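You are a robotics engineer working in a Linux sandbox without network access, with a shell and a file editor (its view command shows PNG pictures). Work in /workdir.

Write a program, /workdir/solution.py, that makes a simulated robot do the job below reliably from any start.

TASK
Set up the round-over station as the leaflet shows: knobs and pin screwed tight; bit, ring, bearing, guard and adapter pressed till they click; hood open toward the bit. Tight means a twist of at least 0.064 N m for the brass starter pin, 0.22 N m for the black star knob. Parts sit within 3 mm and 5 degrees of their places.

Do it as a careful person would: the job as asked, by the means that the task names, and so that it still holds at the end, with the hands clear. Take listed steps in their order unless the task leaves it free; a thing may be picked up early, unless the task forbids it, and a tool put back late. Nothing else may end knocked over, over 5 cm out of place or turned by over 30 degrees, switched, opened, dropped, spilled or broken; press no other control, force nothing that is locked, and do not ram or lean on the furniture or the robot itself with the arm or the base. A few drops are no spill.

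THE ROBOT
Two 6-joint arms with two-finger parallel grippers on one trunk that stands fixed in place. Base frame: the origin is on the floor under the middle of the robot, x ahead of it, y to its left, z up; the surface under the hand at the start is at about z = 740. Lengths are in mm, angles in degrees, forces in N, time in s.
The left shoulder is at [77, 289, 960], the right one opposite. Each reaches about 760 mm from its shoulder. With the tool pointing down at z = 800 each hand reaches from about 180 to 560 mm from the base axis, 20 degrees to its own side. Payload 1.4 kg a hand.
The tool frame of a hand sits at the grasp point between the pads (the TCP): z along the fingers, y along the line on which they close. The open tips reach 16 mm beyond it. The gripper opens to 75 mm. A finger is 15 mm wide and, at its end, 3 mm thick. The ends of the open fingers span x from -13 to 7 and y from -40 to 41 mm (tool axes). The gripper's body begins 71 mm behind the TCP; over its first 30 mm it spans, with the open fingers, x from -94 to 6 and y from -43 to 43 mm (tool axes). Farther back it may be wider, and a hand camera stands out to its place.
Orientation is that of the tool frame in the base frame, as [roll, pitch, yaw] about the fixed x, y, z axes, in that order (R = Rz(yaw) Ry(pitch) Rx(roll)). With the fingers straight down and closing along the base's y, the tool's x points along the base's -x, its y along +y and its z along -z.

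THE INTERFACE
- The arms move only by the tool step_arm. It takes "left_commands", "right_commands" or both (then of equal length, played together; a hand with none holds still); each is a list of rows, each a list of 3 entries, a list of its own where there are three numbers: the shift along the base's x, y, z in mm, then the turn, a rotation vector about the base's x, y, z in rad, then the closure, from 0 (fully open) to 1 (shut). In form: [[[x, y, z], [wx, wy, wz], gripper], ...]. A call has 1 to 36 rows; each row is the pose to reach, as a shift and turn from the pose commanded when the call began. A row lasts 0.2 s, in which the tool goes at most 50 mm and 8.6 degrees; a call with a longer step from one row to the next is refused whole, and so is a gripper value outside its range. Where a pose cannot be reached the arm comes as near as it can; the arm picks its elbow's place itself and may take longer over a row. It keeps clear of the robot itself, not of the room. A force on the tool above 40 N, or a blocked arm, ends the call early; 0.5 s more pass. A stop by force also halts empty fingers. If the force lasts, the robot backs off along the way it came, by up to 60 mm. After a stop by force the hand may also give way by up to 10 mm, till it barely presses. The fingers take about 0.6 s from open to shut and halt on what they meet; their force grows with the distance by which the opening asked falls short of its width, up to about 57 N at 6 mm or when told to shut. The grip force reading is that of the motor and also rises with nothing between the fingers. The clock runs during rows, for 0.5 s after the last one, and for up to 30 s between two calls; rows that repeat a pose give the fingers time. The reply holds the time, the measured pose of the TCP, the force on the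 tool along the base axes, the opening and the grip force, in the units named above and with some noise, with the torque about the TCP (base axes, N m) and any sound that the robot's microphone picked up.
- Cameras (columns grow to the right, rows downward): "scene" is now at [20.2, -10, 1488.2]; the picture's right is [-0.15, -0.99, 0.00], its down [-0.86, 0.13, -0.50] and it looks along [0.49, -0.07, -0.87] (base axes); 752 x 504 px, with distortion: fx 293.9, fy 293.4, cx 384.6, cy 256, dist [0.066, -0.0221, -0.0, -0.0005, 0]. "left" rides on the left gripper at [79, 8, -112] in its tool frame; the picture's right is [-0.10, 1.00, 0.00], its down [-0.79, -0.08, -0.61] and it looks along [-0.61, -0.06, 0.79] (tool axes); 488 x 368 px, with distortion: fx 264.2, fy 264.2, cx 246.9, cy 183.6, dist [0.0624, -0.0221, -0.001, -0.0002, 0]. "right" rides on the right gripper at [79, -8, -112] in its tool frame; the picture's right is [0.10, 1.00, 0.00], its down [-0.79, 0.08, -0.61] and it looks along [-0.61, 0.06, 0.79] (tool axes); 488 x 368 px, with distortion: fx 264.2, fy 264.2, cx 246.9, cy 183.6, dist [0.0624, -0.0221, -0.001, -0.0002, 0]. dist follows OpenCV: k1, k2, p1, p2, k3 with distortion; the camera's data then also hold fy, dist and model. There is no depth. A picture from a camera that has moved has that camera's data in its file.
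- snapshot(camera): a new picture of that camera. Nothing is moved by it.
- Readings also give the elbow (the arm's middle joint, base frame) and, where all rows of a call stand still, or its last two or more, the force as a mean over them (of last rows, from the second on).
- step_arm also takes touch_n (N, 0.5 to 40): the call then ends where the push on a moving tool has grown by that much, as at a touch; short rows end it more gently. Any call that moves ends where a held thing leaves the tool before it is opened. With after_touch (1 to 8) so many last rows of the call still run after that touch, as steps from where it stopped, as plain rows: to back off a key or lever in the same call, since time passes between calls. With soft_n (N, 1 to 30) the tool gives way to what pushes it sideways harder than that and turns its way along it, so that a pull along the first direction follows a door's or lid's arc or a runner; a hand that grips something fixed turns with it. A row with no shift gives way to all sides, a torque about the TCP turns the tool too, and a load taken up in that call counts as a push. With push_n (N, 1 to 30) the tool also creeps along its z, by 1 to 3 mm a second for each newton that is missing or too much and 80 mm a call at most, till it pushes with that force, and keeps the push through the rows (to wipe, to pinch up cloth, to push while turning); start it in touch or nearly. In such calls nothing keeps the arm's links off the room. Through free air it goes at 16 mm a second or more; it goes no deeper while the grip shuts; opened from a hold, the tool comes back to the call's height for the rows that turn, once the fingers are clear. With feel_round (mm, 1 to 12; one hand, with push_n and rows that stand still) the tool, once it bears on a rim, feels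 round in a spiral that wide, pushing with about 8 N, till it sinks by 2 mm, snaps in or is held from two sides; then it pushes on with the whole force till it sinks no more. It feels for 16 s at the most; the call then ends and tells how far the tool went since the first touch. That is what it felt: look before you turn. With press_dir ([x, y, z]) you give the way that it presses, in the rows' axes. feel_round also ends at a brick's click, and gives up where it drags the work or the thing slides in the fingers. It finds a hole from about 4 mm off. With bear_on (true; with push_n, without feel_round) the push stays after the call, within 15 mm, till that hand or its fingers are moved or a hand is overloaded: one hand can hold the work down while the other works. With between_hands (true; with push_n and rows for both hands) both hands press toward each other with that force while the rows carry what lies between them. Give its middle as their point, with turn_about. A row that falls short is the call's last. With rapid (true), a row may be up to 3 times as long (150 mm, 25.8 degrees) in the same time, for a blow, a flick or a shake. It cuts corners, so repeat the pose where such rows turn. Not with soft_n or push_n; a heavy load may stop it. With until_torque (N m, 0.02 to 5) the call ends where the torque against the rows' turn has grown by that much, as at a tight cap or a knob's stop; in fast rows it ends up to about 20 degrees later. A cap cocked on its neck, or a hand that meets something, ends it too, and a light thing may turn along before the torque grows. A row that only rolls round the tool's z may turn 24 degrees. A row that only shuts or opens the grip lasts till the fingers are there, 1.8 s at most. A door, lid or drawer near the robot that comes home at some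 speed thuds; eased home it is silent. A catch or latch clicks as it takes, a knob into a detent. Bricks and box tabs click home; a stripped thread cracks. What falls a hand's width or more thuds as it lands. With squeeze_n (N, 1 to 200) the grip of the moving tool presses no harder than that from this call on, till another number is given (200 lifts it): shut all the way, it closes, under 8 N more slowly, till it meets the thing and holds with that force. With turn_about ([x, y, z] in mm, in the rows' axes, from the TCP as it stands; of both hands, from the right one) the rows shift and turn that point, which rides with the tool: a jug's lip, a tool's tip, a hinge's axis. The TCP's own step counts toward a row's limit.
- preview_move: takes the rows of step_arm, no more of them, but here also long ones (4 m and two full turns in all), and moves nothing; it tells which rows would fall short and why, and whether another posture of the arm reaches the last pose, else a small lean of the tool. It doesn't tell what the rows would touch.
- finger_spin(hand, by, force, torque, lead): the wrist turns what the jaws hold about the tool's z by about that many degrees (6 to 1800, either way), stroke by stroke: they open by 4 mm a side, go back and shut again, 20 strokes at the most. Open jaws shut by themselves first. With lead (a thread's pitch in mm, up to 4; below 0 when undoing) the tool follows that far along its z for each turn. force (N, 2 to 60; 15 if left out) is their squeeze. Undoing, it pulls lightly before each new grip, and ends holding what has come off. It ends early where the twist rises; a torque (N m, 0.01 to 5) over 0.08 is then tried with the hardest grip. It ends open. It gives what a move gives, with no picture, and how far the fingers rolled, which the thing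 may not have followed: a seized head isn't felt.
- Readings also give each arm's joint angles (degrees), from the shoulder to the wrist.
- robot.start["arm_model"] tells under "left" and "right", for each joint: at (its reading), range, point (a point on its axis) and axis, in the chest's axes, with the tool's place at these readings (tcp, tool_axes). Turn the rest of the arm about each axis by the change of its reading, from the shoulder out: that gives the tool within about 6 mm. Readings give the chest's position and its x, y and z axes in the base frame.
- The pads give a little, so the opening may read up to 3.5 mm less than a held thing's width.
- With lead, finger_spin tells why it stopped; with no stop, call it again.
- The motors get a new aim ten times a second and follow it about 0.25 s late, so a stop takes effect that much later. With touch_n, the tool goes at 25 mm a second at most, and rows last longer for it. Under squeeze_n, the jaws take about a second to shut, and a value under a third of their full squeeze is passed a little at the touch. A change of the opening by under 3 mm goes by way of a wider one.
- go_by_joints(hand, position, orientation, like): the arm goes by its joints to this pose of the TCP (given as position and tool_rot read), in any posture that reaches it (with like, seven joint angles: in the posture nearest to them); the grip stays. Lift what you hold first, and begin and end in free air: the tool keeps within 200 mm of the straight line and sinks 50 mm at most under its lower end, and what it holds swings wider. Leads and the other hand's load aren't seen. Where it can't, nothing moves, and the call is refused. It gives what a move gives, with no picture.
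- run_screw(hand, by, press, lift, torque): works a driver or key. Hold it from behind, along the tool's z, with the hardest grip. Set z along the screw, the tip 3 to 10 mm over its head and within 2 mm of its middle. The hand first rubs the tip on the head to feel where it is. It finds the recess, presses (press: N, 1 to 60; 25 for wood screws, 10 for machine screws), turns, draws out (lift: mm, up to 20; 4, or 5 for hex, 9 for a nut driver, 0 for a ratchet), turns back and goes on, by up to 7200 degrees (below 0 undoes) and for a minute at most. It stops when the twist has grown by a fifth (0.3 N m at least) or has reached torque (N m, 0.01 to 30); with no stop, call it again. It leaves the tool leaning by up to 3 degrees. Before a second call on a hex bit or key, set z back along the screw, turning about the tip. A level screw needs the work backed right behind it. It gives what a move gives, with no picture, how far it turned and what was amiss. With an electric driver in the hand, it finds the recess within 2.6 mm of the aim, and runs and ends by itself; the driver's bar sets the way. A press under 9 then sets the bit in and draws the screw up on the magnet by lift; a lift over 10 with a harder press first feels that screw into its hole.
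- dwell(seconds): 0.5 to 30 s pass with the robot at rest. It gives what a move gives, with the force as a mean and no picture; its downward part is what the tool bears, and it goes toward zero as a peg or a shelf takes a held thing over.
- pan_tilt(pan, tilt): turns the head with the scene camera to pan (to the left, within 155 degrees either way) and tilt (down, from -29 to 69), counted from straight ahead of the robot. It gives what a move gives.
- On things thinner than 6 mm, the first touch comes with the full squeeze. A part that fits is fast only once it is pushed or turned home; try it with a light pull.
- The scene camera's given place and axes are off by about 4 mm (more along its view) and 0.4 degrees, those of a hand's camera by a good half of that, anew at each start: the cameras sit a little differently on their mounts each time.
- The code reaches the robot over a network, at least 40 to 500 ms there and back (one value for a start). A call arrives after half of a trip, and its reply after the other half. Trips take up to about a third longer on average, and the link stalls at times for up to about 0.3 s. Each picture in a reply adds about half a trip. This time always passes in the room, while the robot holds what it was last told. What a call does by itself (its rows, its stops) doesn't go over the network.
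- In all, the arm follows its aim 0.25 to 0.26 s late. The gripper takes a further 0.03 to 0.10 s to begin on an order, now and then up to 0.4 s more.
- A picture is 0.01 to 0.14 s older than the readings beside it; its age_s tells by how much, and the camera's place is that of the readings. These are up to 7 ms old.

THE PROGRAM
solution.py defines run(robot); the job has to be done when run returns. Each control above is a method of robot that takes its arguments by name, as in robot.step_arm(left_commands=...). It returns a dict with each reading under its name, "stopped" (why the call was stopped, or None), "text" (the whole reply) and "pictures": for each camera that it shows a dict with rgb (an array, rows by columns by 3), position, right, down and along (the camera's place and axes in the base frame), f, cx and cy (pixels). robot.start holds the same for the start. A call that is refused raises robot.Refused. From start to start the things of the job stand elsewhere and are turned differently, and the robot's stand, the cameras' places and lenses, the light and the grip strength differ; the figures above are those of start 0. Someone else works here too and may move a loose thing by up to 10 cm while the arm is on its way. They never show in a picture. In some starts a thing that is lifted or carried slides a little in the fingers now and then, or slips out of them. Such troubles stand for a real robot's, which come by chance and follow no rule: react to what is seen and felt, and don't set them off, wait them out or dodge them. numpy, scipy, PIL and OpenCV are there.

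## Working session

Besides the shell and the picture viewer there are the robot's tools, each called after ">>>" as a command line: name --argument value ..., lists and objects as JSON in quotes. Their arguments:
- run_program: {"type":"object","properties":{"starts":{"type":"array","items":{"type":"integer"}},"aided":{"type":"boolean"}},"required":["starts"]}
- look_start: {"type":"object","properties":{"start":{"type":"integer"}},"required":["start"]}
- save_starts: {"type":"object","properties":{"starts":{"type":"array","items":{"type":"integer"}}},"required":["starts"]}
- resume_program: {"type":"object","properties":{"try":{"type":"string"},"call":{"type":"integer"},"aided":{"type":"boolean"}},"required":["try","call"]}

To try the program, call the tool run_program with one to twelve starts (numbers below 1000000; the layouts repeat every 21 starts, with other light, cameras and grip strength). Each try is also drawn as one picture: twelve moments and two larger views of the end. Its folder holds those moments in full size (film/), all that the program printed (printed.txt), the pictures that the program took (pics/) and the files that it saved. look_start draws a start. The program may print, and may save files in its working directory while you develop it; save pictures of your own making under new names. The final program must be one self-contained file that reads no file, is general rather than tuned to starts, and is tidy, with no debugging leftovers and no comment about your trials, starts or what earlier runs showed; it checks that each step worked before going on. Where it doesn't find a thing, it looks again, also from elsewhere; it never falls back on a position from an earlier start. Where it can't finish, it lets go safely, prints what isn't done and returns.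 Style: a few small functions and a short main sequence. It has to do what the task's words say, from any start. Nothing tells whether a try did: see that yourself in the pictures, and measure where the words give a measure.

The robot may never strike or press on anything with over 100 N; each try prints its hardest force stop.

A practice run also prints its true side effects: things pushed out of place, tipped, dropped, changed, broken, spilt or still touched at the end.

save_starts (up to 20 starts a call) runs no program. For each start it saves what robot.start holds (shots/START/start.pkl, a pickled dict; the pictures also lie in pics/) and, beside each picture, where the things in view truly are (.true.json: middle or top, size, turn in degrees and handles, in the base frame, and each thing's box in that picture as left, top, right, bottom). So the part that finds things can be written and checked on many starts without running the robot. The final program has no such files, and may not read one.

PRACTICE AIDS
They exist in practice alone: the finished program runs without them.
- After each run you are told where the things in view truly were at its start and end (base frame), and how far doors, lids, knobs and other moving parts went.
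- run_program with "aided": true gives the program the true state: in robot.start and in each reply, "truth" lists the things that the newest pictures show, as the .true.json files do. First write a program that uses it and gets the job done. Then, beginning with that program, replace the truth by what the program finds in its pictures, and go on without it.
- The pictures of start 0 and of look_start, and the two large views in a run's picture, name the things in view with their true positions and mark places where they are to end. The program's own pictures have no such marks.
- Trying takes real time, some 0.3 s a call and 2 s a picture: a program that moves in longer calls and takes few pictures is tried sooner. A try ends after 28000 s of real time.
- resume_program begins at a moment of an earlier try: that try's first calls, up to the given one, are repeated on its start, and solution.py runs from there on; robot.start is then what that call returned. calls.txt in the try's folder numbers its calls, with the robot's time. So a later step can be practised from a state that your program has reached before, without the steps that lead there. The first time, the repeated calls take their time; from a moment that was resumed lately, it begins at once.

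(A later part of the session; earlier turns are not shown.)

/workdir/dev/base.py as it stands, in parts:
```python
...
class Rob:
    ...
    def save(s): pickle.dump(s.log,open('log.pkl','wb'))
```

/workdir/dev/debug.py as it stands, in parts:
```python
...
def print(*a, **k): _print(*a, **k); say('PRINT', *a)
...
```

View /workdir/runs/040_start723/film.png

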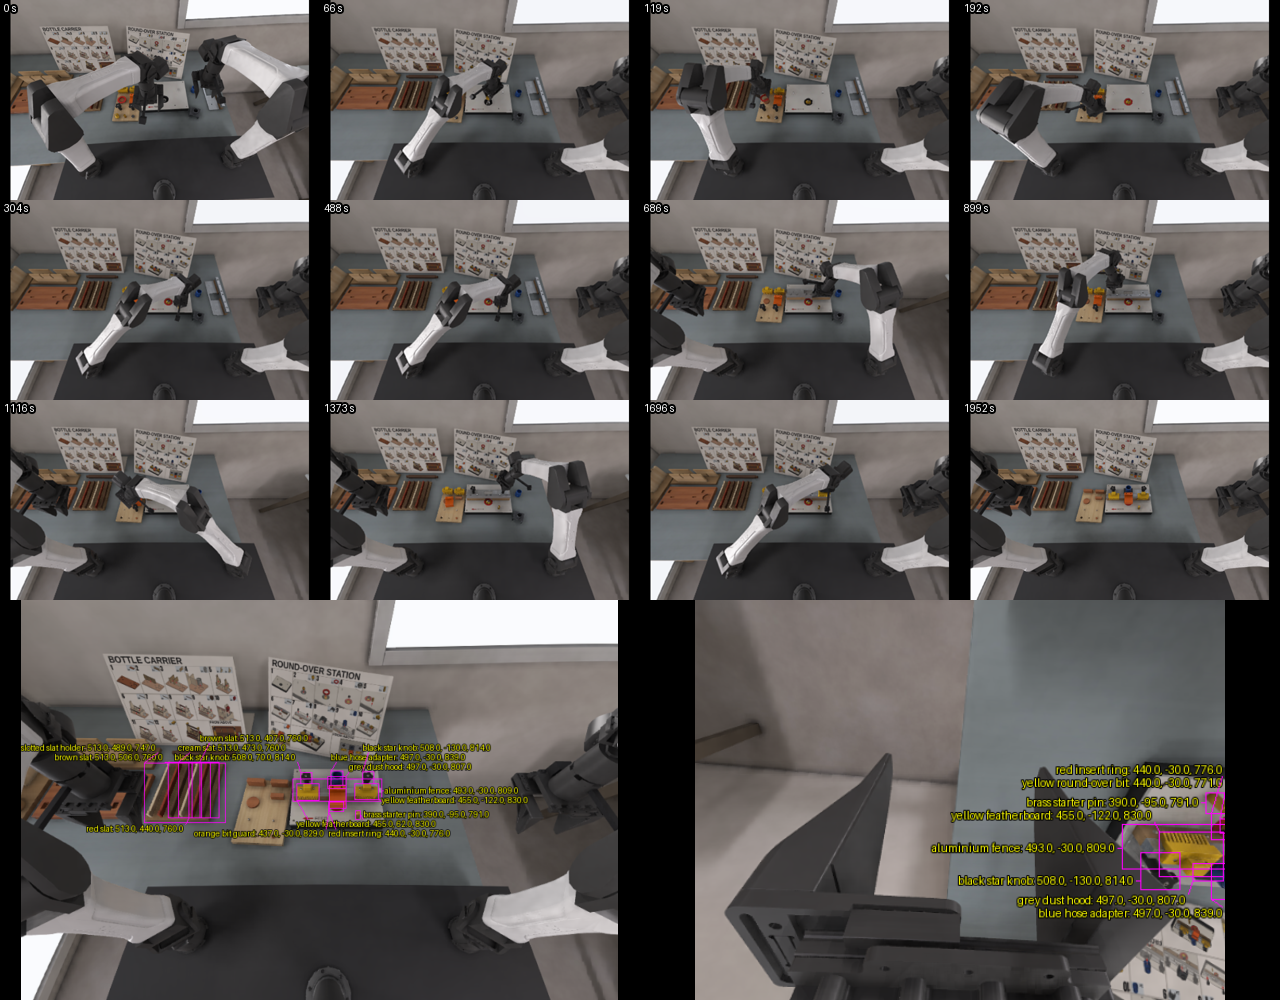

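View /workdir/runs/040_start734/film.png

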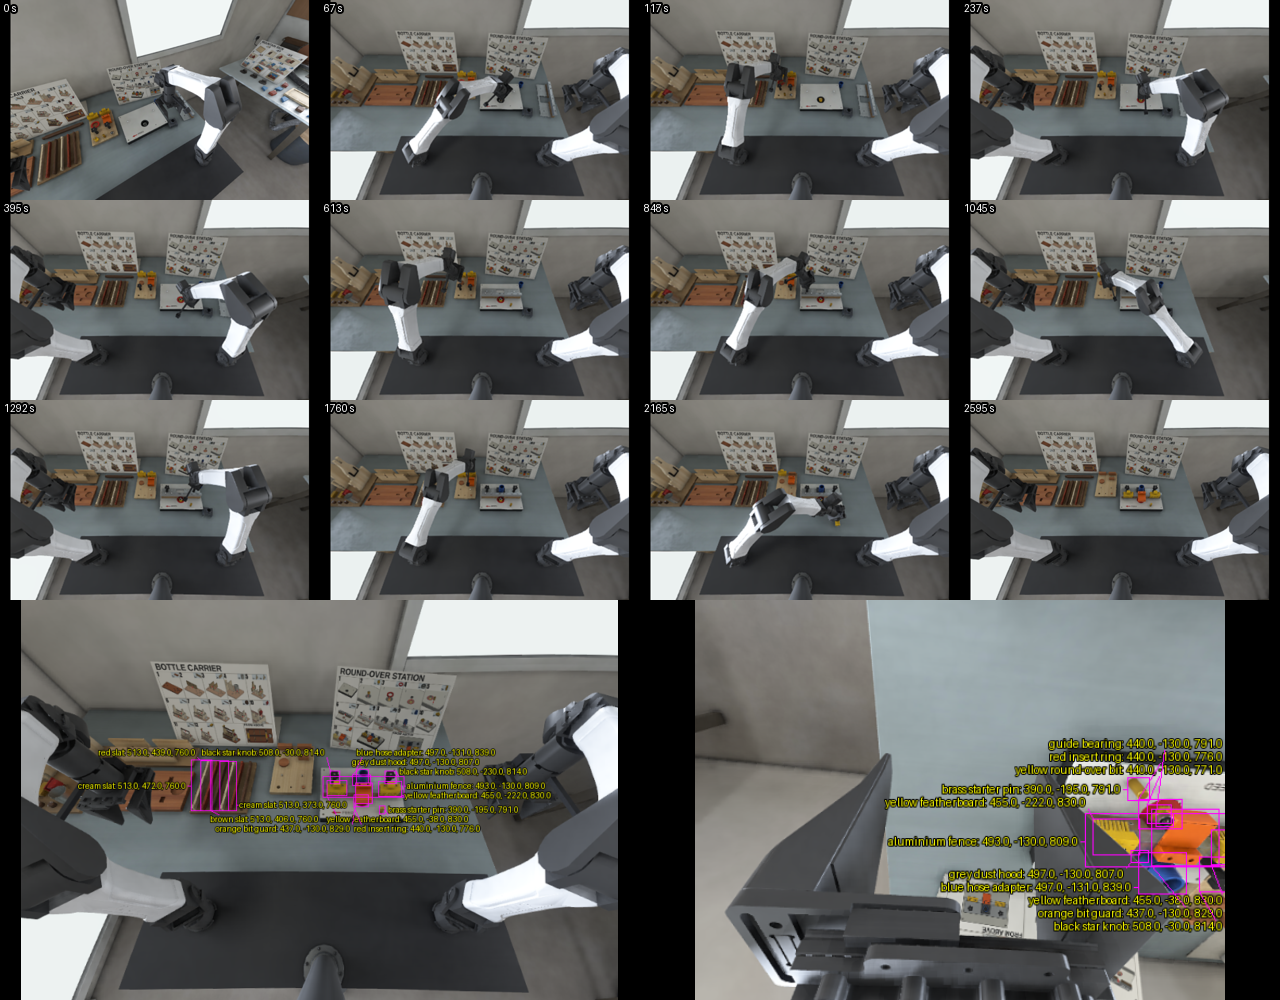

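```bash
cd /workdir/runs/040_start723; ls; ls pics | wc -l; ls pics | grep png | tail -60 | tr '\n' ' '; echo; head -5 calls.txt; grep -n -i -E "click|thud|crack" calls.txt | head -30; cd ..; for d in 038_start6* 040_start7*; do echo "$d thuds: $(grep -c -i thud $d/calls.txt) clicks: $(grep -c -i click $d/calls.txt) cracks: $(grep -c -i crack $d/calls.txt)"; done
```

```text
calls.txt
film
film.png
pics
printed.txt
solution.py
208
279_right.png 296_right.png 302_right.png 306_left.png 308_left.png 313_left.png 315_left.png 320_left.png 330_left.png 411_left.png 416_right.png 420_right.png 425_right.png 428_right.png 432_right.png 438_right.png 522_right.png 526_left.png 530_right.png 532_right.png 537_right.png 540_right.png 544_right.png 555_right.png 562_right.png 564_right.png 568_right.png 574_right.png 576_right.png 579_right.png 594_right.png 599_right.png 603_left.png 605_left.png 611_left.png 614_left.png 618_left.png 627_left.png 631_left.png 633_left.png 636_left.png 641_left.png 643_left.png 645_left.png 655_left.png 659_left.png 662_left.png 669_left.png 674_scene.png 676_left.png 678_left.png 680_left.png 682_left.png 687_left.png 690_left.png 692_left.png 698_left.png 702_left.png 706_right.png 710_left.png 
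1 7.2 s step_arm
2 12.8 s step_arm
3 14.4 s pan_tilt
4 15.0 s snapshot
5 38.9 s step_arm
038_start600 thuds: 0 clicks: 0 cracks: 0
038_start601 thuds: 0 clicks: 0 cracks: 0
038_start602 thuds: 0 clicks: 0 cracks: 0
038_start603 thuds: 0 clicks: 0 cracks: 0
038_start604 thuds: 0 clicks: 0 cracks: 0
038_start605 thuds: 0 clicks: 0 cracks: 0
038_start606 thuds: 0 clicks: 0 cracks: 0
038_start607 thuds: 0 clicks: 0 cracks: 0
038_start608 thuds: 0 clicks: 0 cracks: 0
038_start609 thuds: 0 clicks: 0 cracks: 0
038_start610 thuds: 0 clicks: 0 cracks: 0
038_start611 thuds: 0 clicks: 0 cracks: 0
040_start717 thuds: 0 clicks: 0 cracks: 0
040_start718 thuds: 0 clicks: 0 cracks: 0
040_start719 thuds: 0 clicks: 0 cracks: 0
040_start720 thuds: 0 clicks: 0 cracks: 0
040_start721 thuds: 0 clicks: 0 cracks: 0
040_start722 thuds: 0 clicks: 0 cracks: 0
040_start723 thuds: 0 clicks: 0 cracks: 0
040_start724 thuds: 0 clicks: 0 cracks: 0
040_start725 thuds: 0 clicks: 0 cracks: 0
040_start734 thuds: 0 clicks: 0 cracks: 0
040_start750 thuds: 0 clicks: 0 cracks: 0
040_start754 thuds: 0 clicks: 0 cracks: 0
```

```bash
cd /workdir; python3 - <<'E'
from PIL import Image, ImageDraw
import glob,os
d='runs/040_start723/pics/'
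names=['655_left','662_left','669_left','676_left','680_left','690_left','698_left','702_left','710_left']
W,H=488,368
m=Image.new('RGB',(W*3,H*3))
for i,n in enumerate(names):
    im=Image.open(d+n+'.png').convert('RGB').resize((W,H)); ImageDraw.Draw(im).text((4,4),n,fill=(255,255,0)); m.paste(im,((i%3)*W,(i//3)*H))
m.save('/tmp/m723.png')
print(' '.join(os.path.basename(p) for p in sorted(glob.glob('runs/040_start734/pics/*.png'),key=lambda p:int(os.path.basename(p).split('_')[0]))[-70:]))
E
```

```text
905_left.png 915_left.png 918_left.png 929_left.png 933_left.png 943_left.png 946_left.png 957_left.png 962_left.png 970_left.png 973_left.png 983_left.png 987_left.png 998_left.png 1001_left.png 1012_left.png 1016_left.png 1027_left.png 1030_left.png 1041_left.png 1045_left.png 1047_left.png 1061_left.png 1066_left.png 1068_left.png 1070_left.png 1074_left.png 1086_left.png 1089_left.png 1126_right.png 1128_right.png 1132_left.png 1134_left.png 1141_left.png 1144_left.png 1146_left.png 1155_left.png 1167_left.png 1172_right.png 1177_right.png 1179_right.png 1181_right.png 1183_right.png 1188_right.png 1191_right.png 1194_right.png 1201_right.png 1204_right.png 1214_right.png 1219_right.png 1226_right.png 1229_right.png 1243_right.png 1247_right.png 1251_left.png 1255_left.png 1262_left.png 1265_left.png 1269_left.png 1277_left.png 1283_left.png 1285_left.png 1288_left.png 1296_left.png 1299_left.png 1302_left.png 1311_left.png 1315_left.png 1319_right.png 1321_right.png
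```

View /tmp/m723.png

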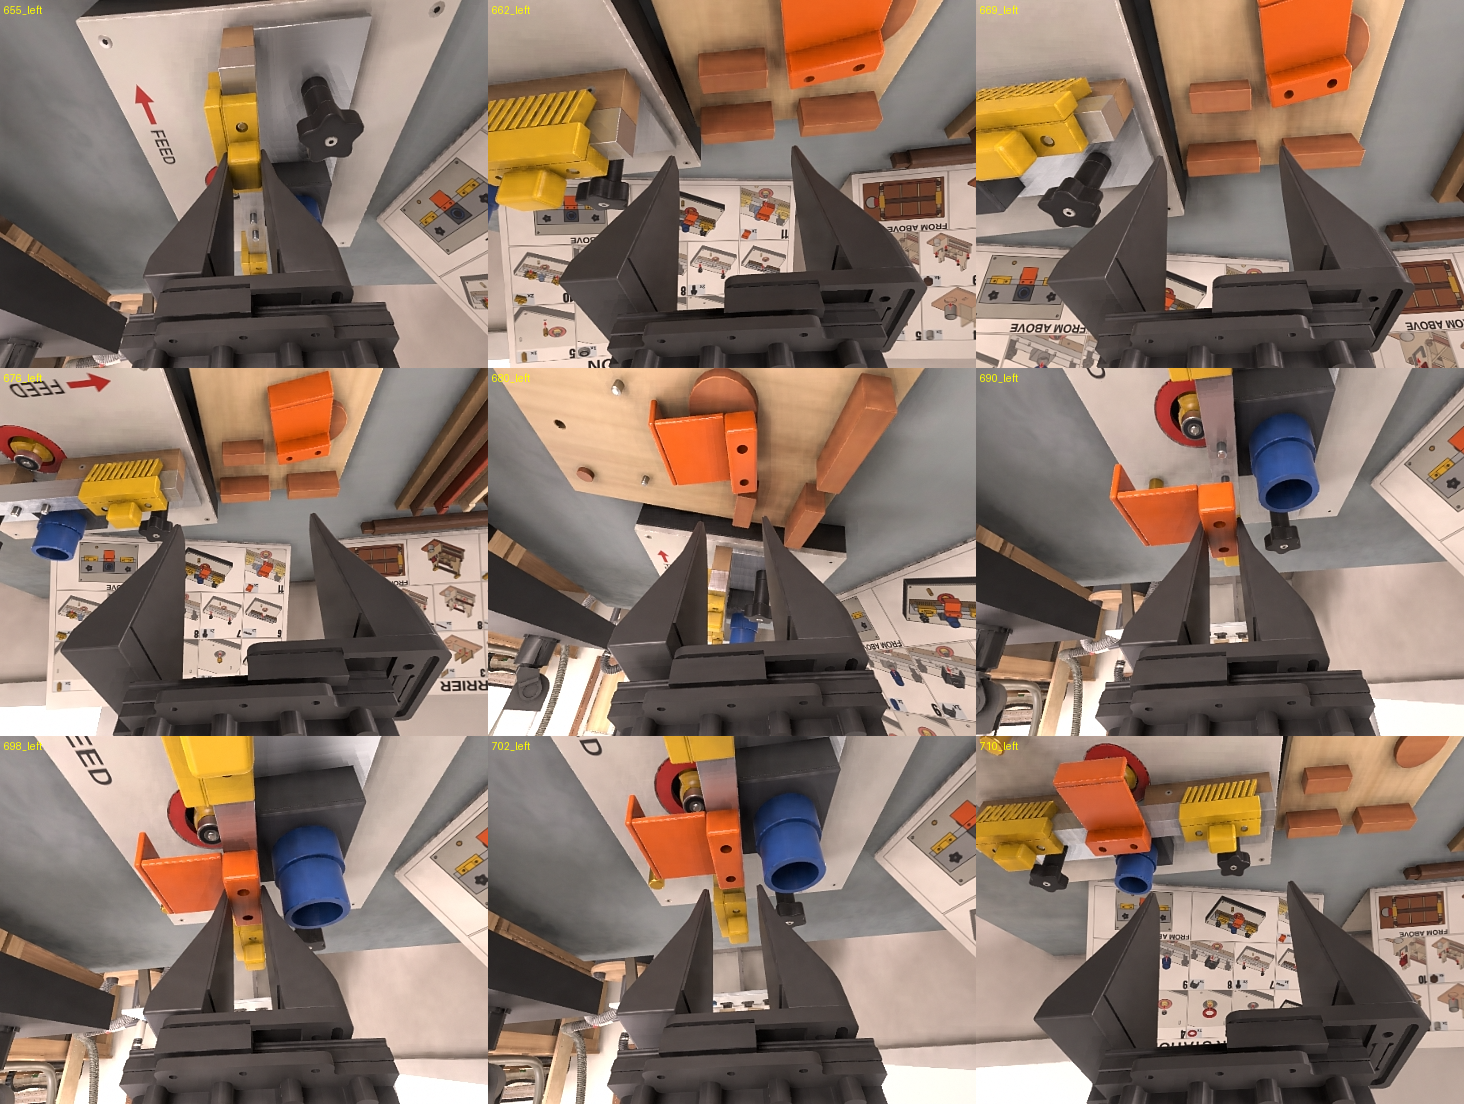

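```bash
cd /workdir; python3 - <<'E'
from PIL import Image, ImageDraw
import glob,os
d='runs/040_start734/pics/'
names=['905_left','1027_left','1045_left','1047_left','1061_left','1070_left','1089_left','1126_right','1132_left','1146_left','1155_left','1167_left','1172_right','1179_right','1191_right','1226_right']
W,H=390,294
m=Image.new('RGB',(W*4,H*4))
for i,n in enumerate(names):
    im=Image.open(d+n+'.png').convert('RGB').resize((W,H)); ImageDraw.Draw(im).text((4,4),n,fill=(255,255,0)); m.paste(im,((i%4)*W,(i//4)*H))
m.save('/tmp/m734.png')
print(' '.join(os.path.basename(p)[:-4] for p in sorted(glob.glob('runs/040_start734/pics/*.png'),key=lambda p:int(os.path.basename(p).split('_')[0]))[-130:-70]))
E
```

```text
476_right 491_right 493_right 496_right 502_right 593_right 595_right 598_right 601_right 606_right 609_right 612_right 623_right 627_right 629_right 634_right 646_right 648_right 651_right 665_right 670_right 674_left 681_left 687_left 689_left 691_left 697_left 701_left 709_left 712_left 719_left 723_left 735_left 740_left 750_left 753_left 762_left 765_left 776_left 780_left 790_left 794_left 804_left 807_left 819_left 824_left 830_left 833_left 843_left 847_left 849_left 862_left 867_left 869_left 876_left 878_left 880_left 889_left 892_left 900_left
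```

View /tmp/m734.png

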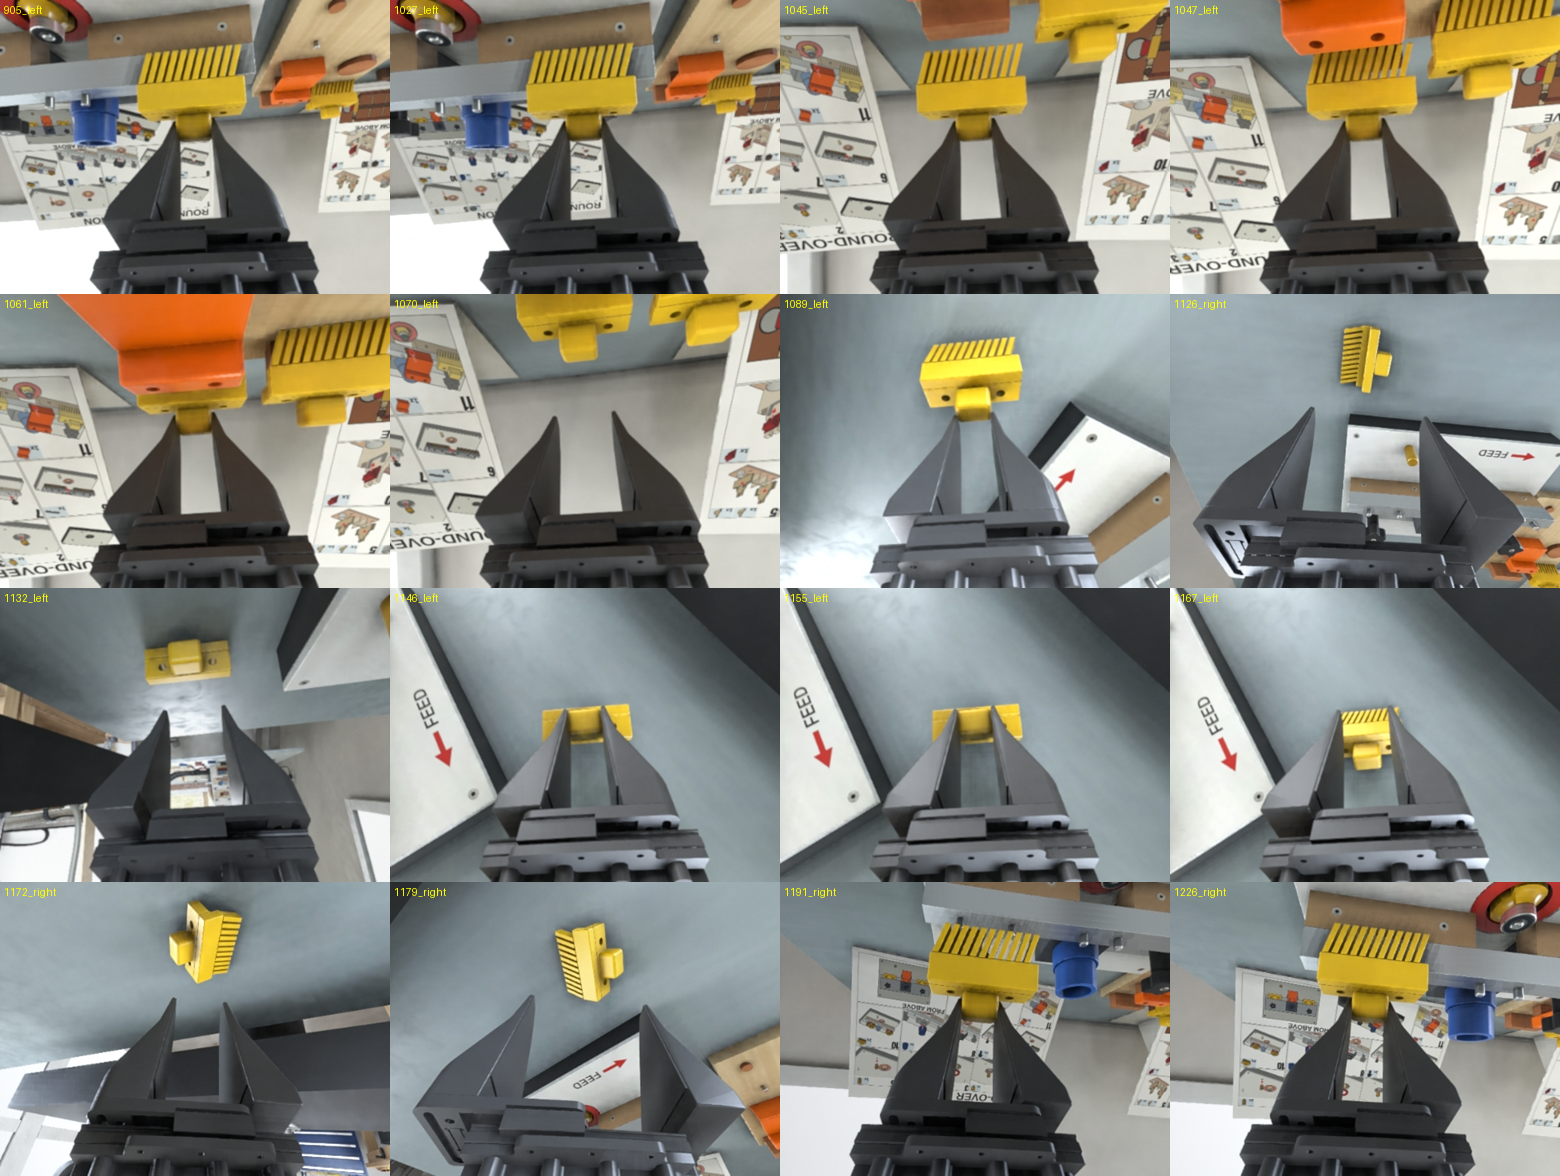

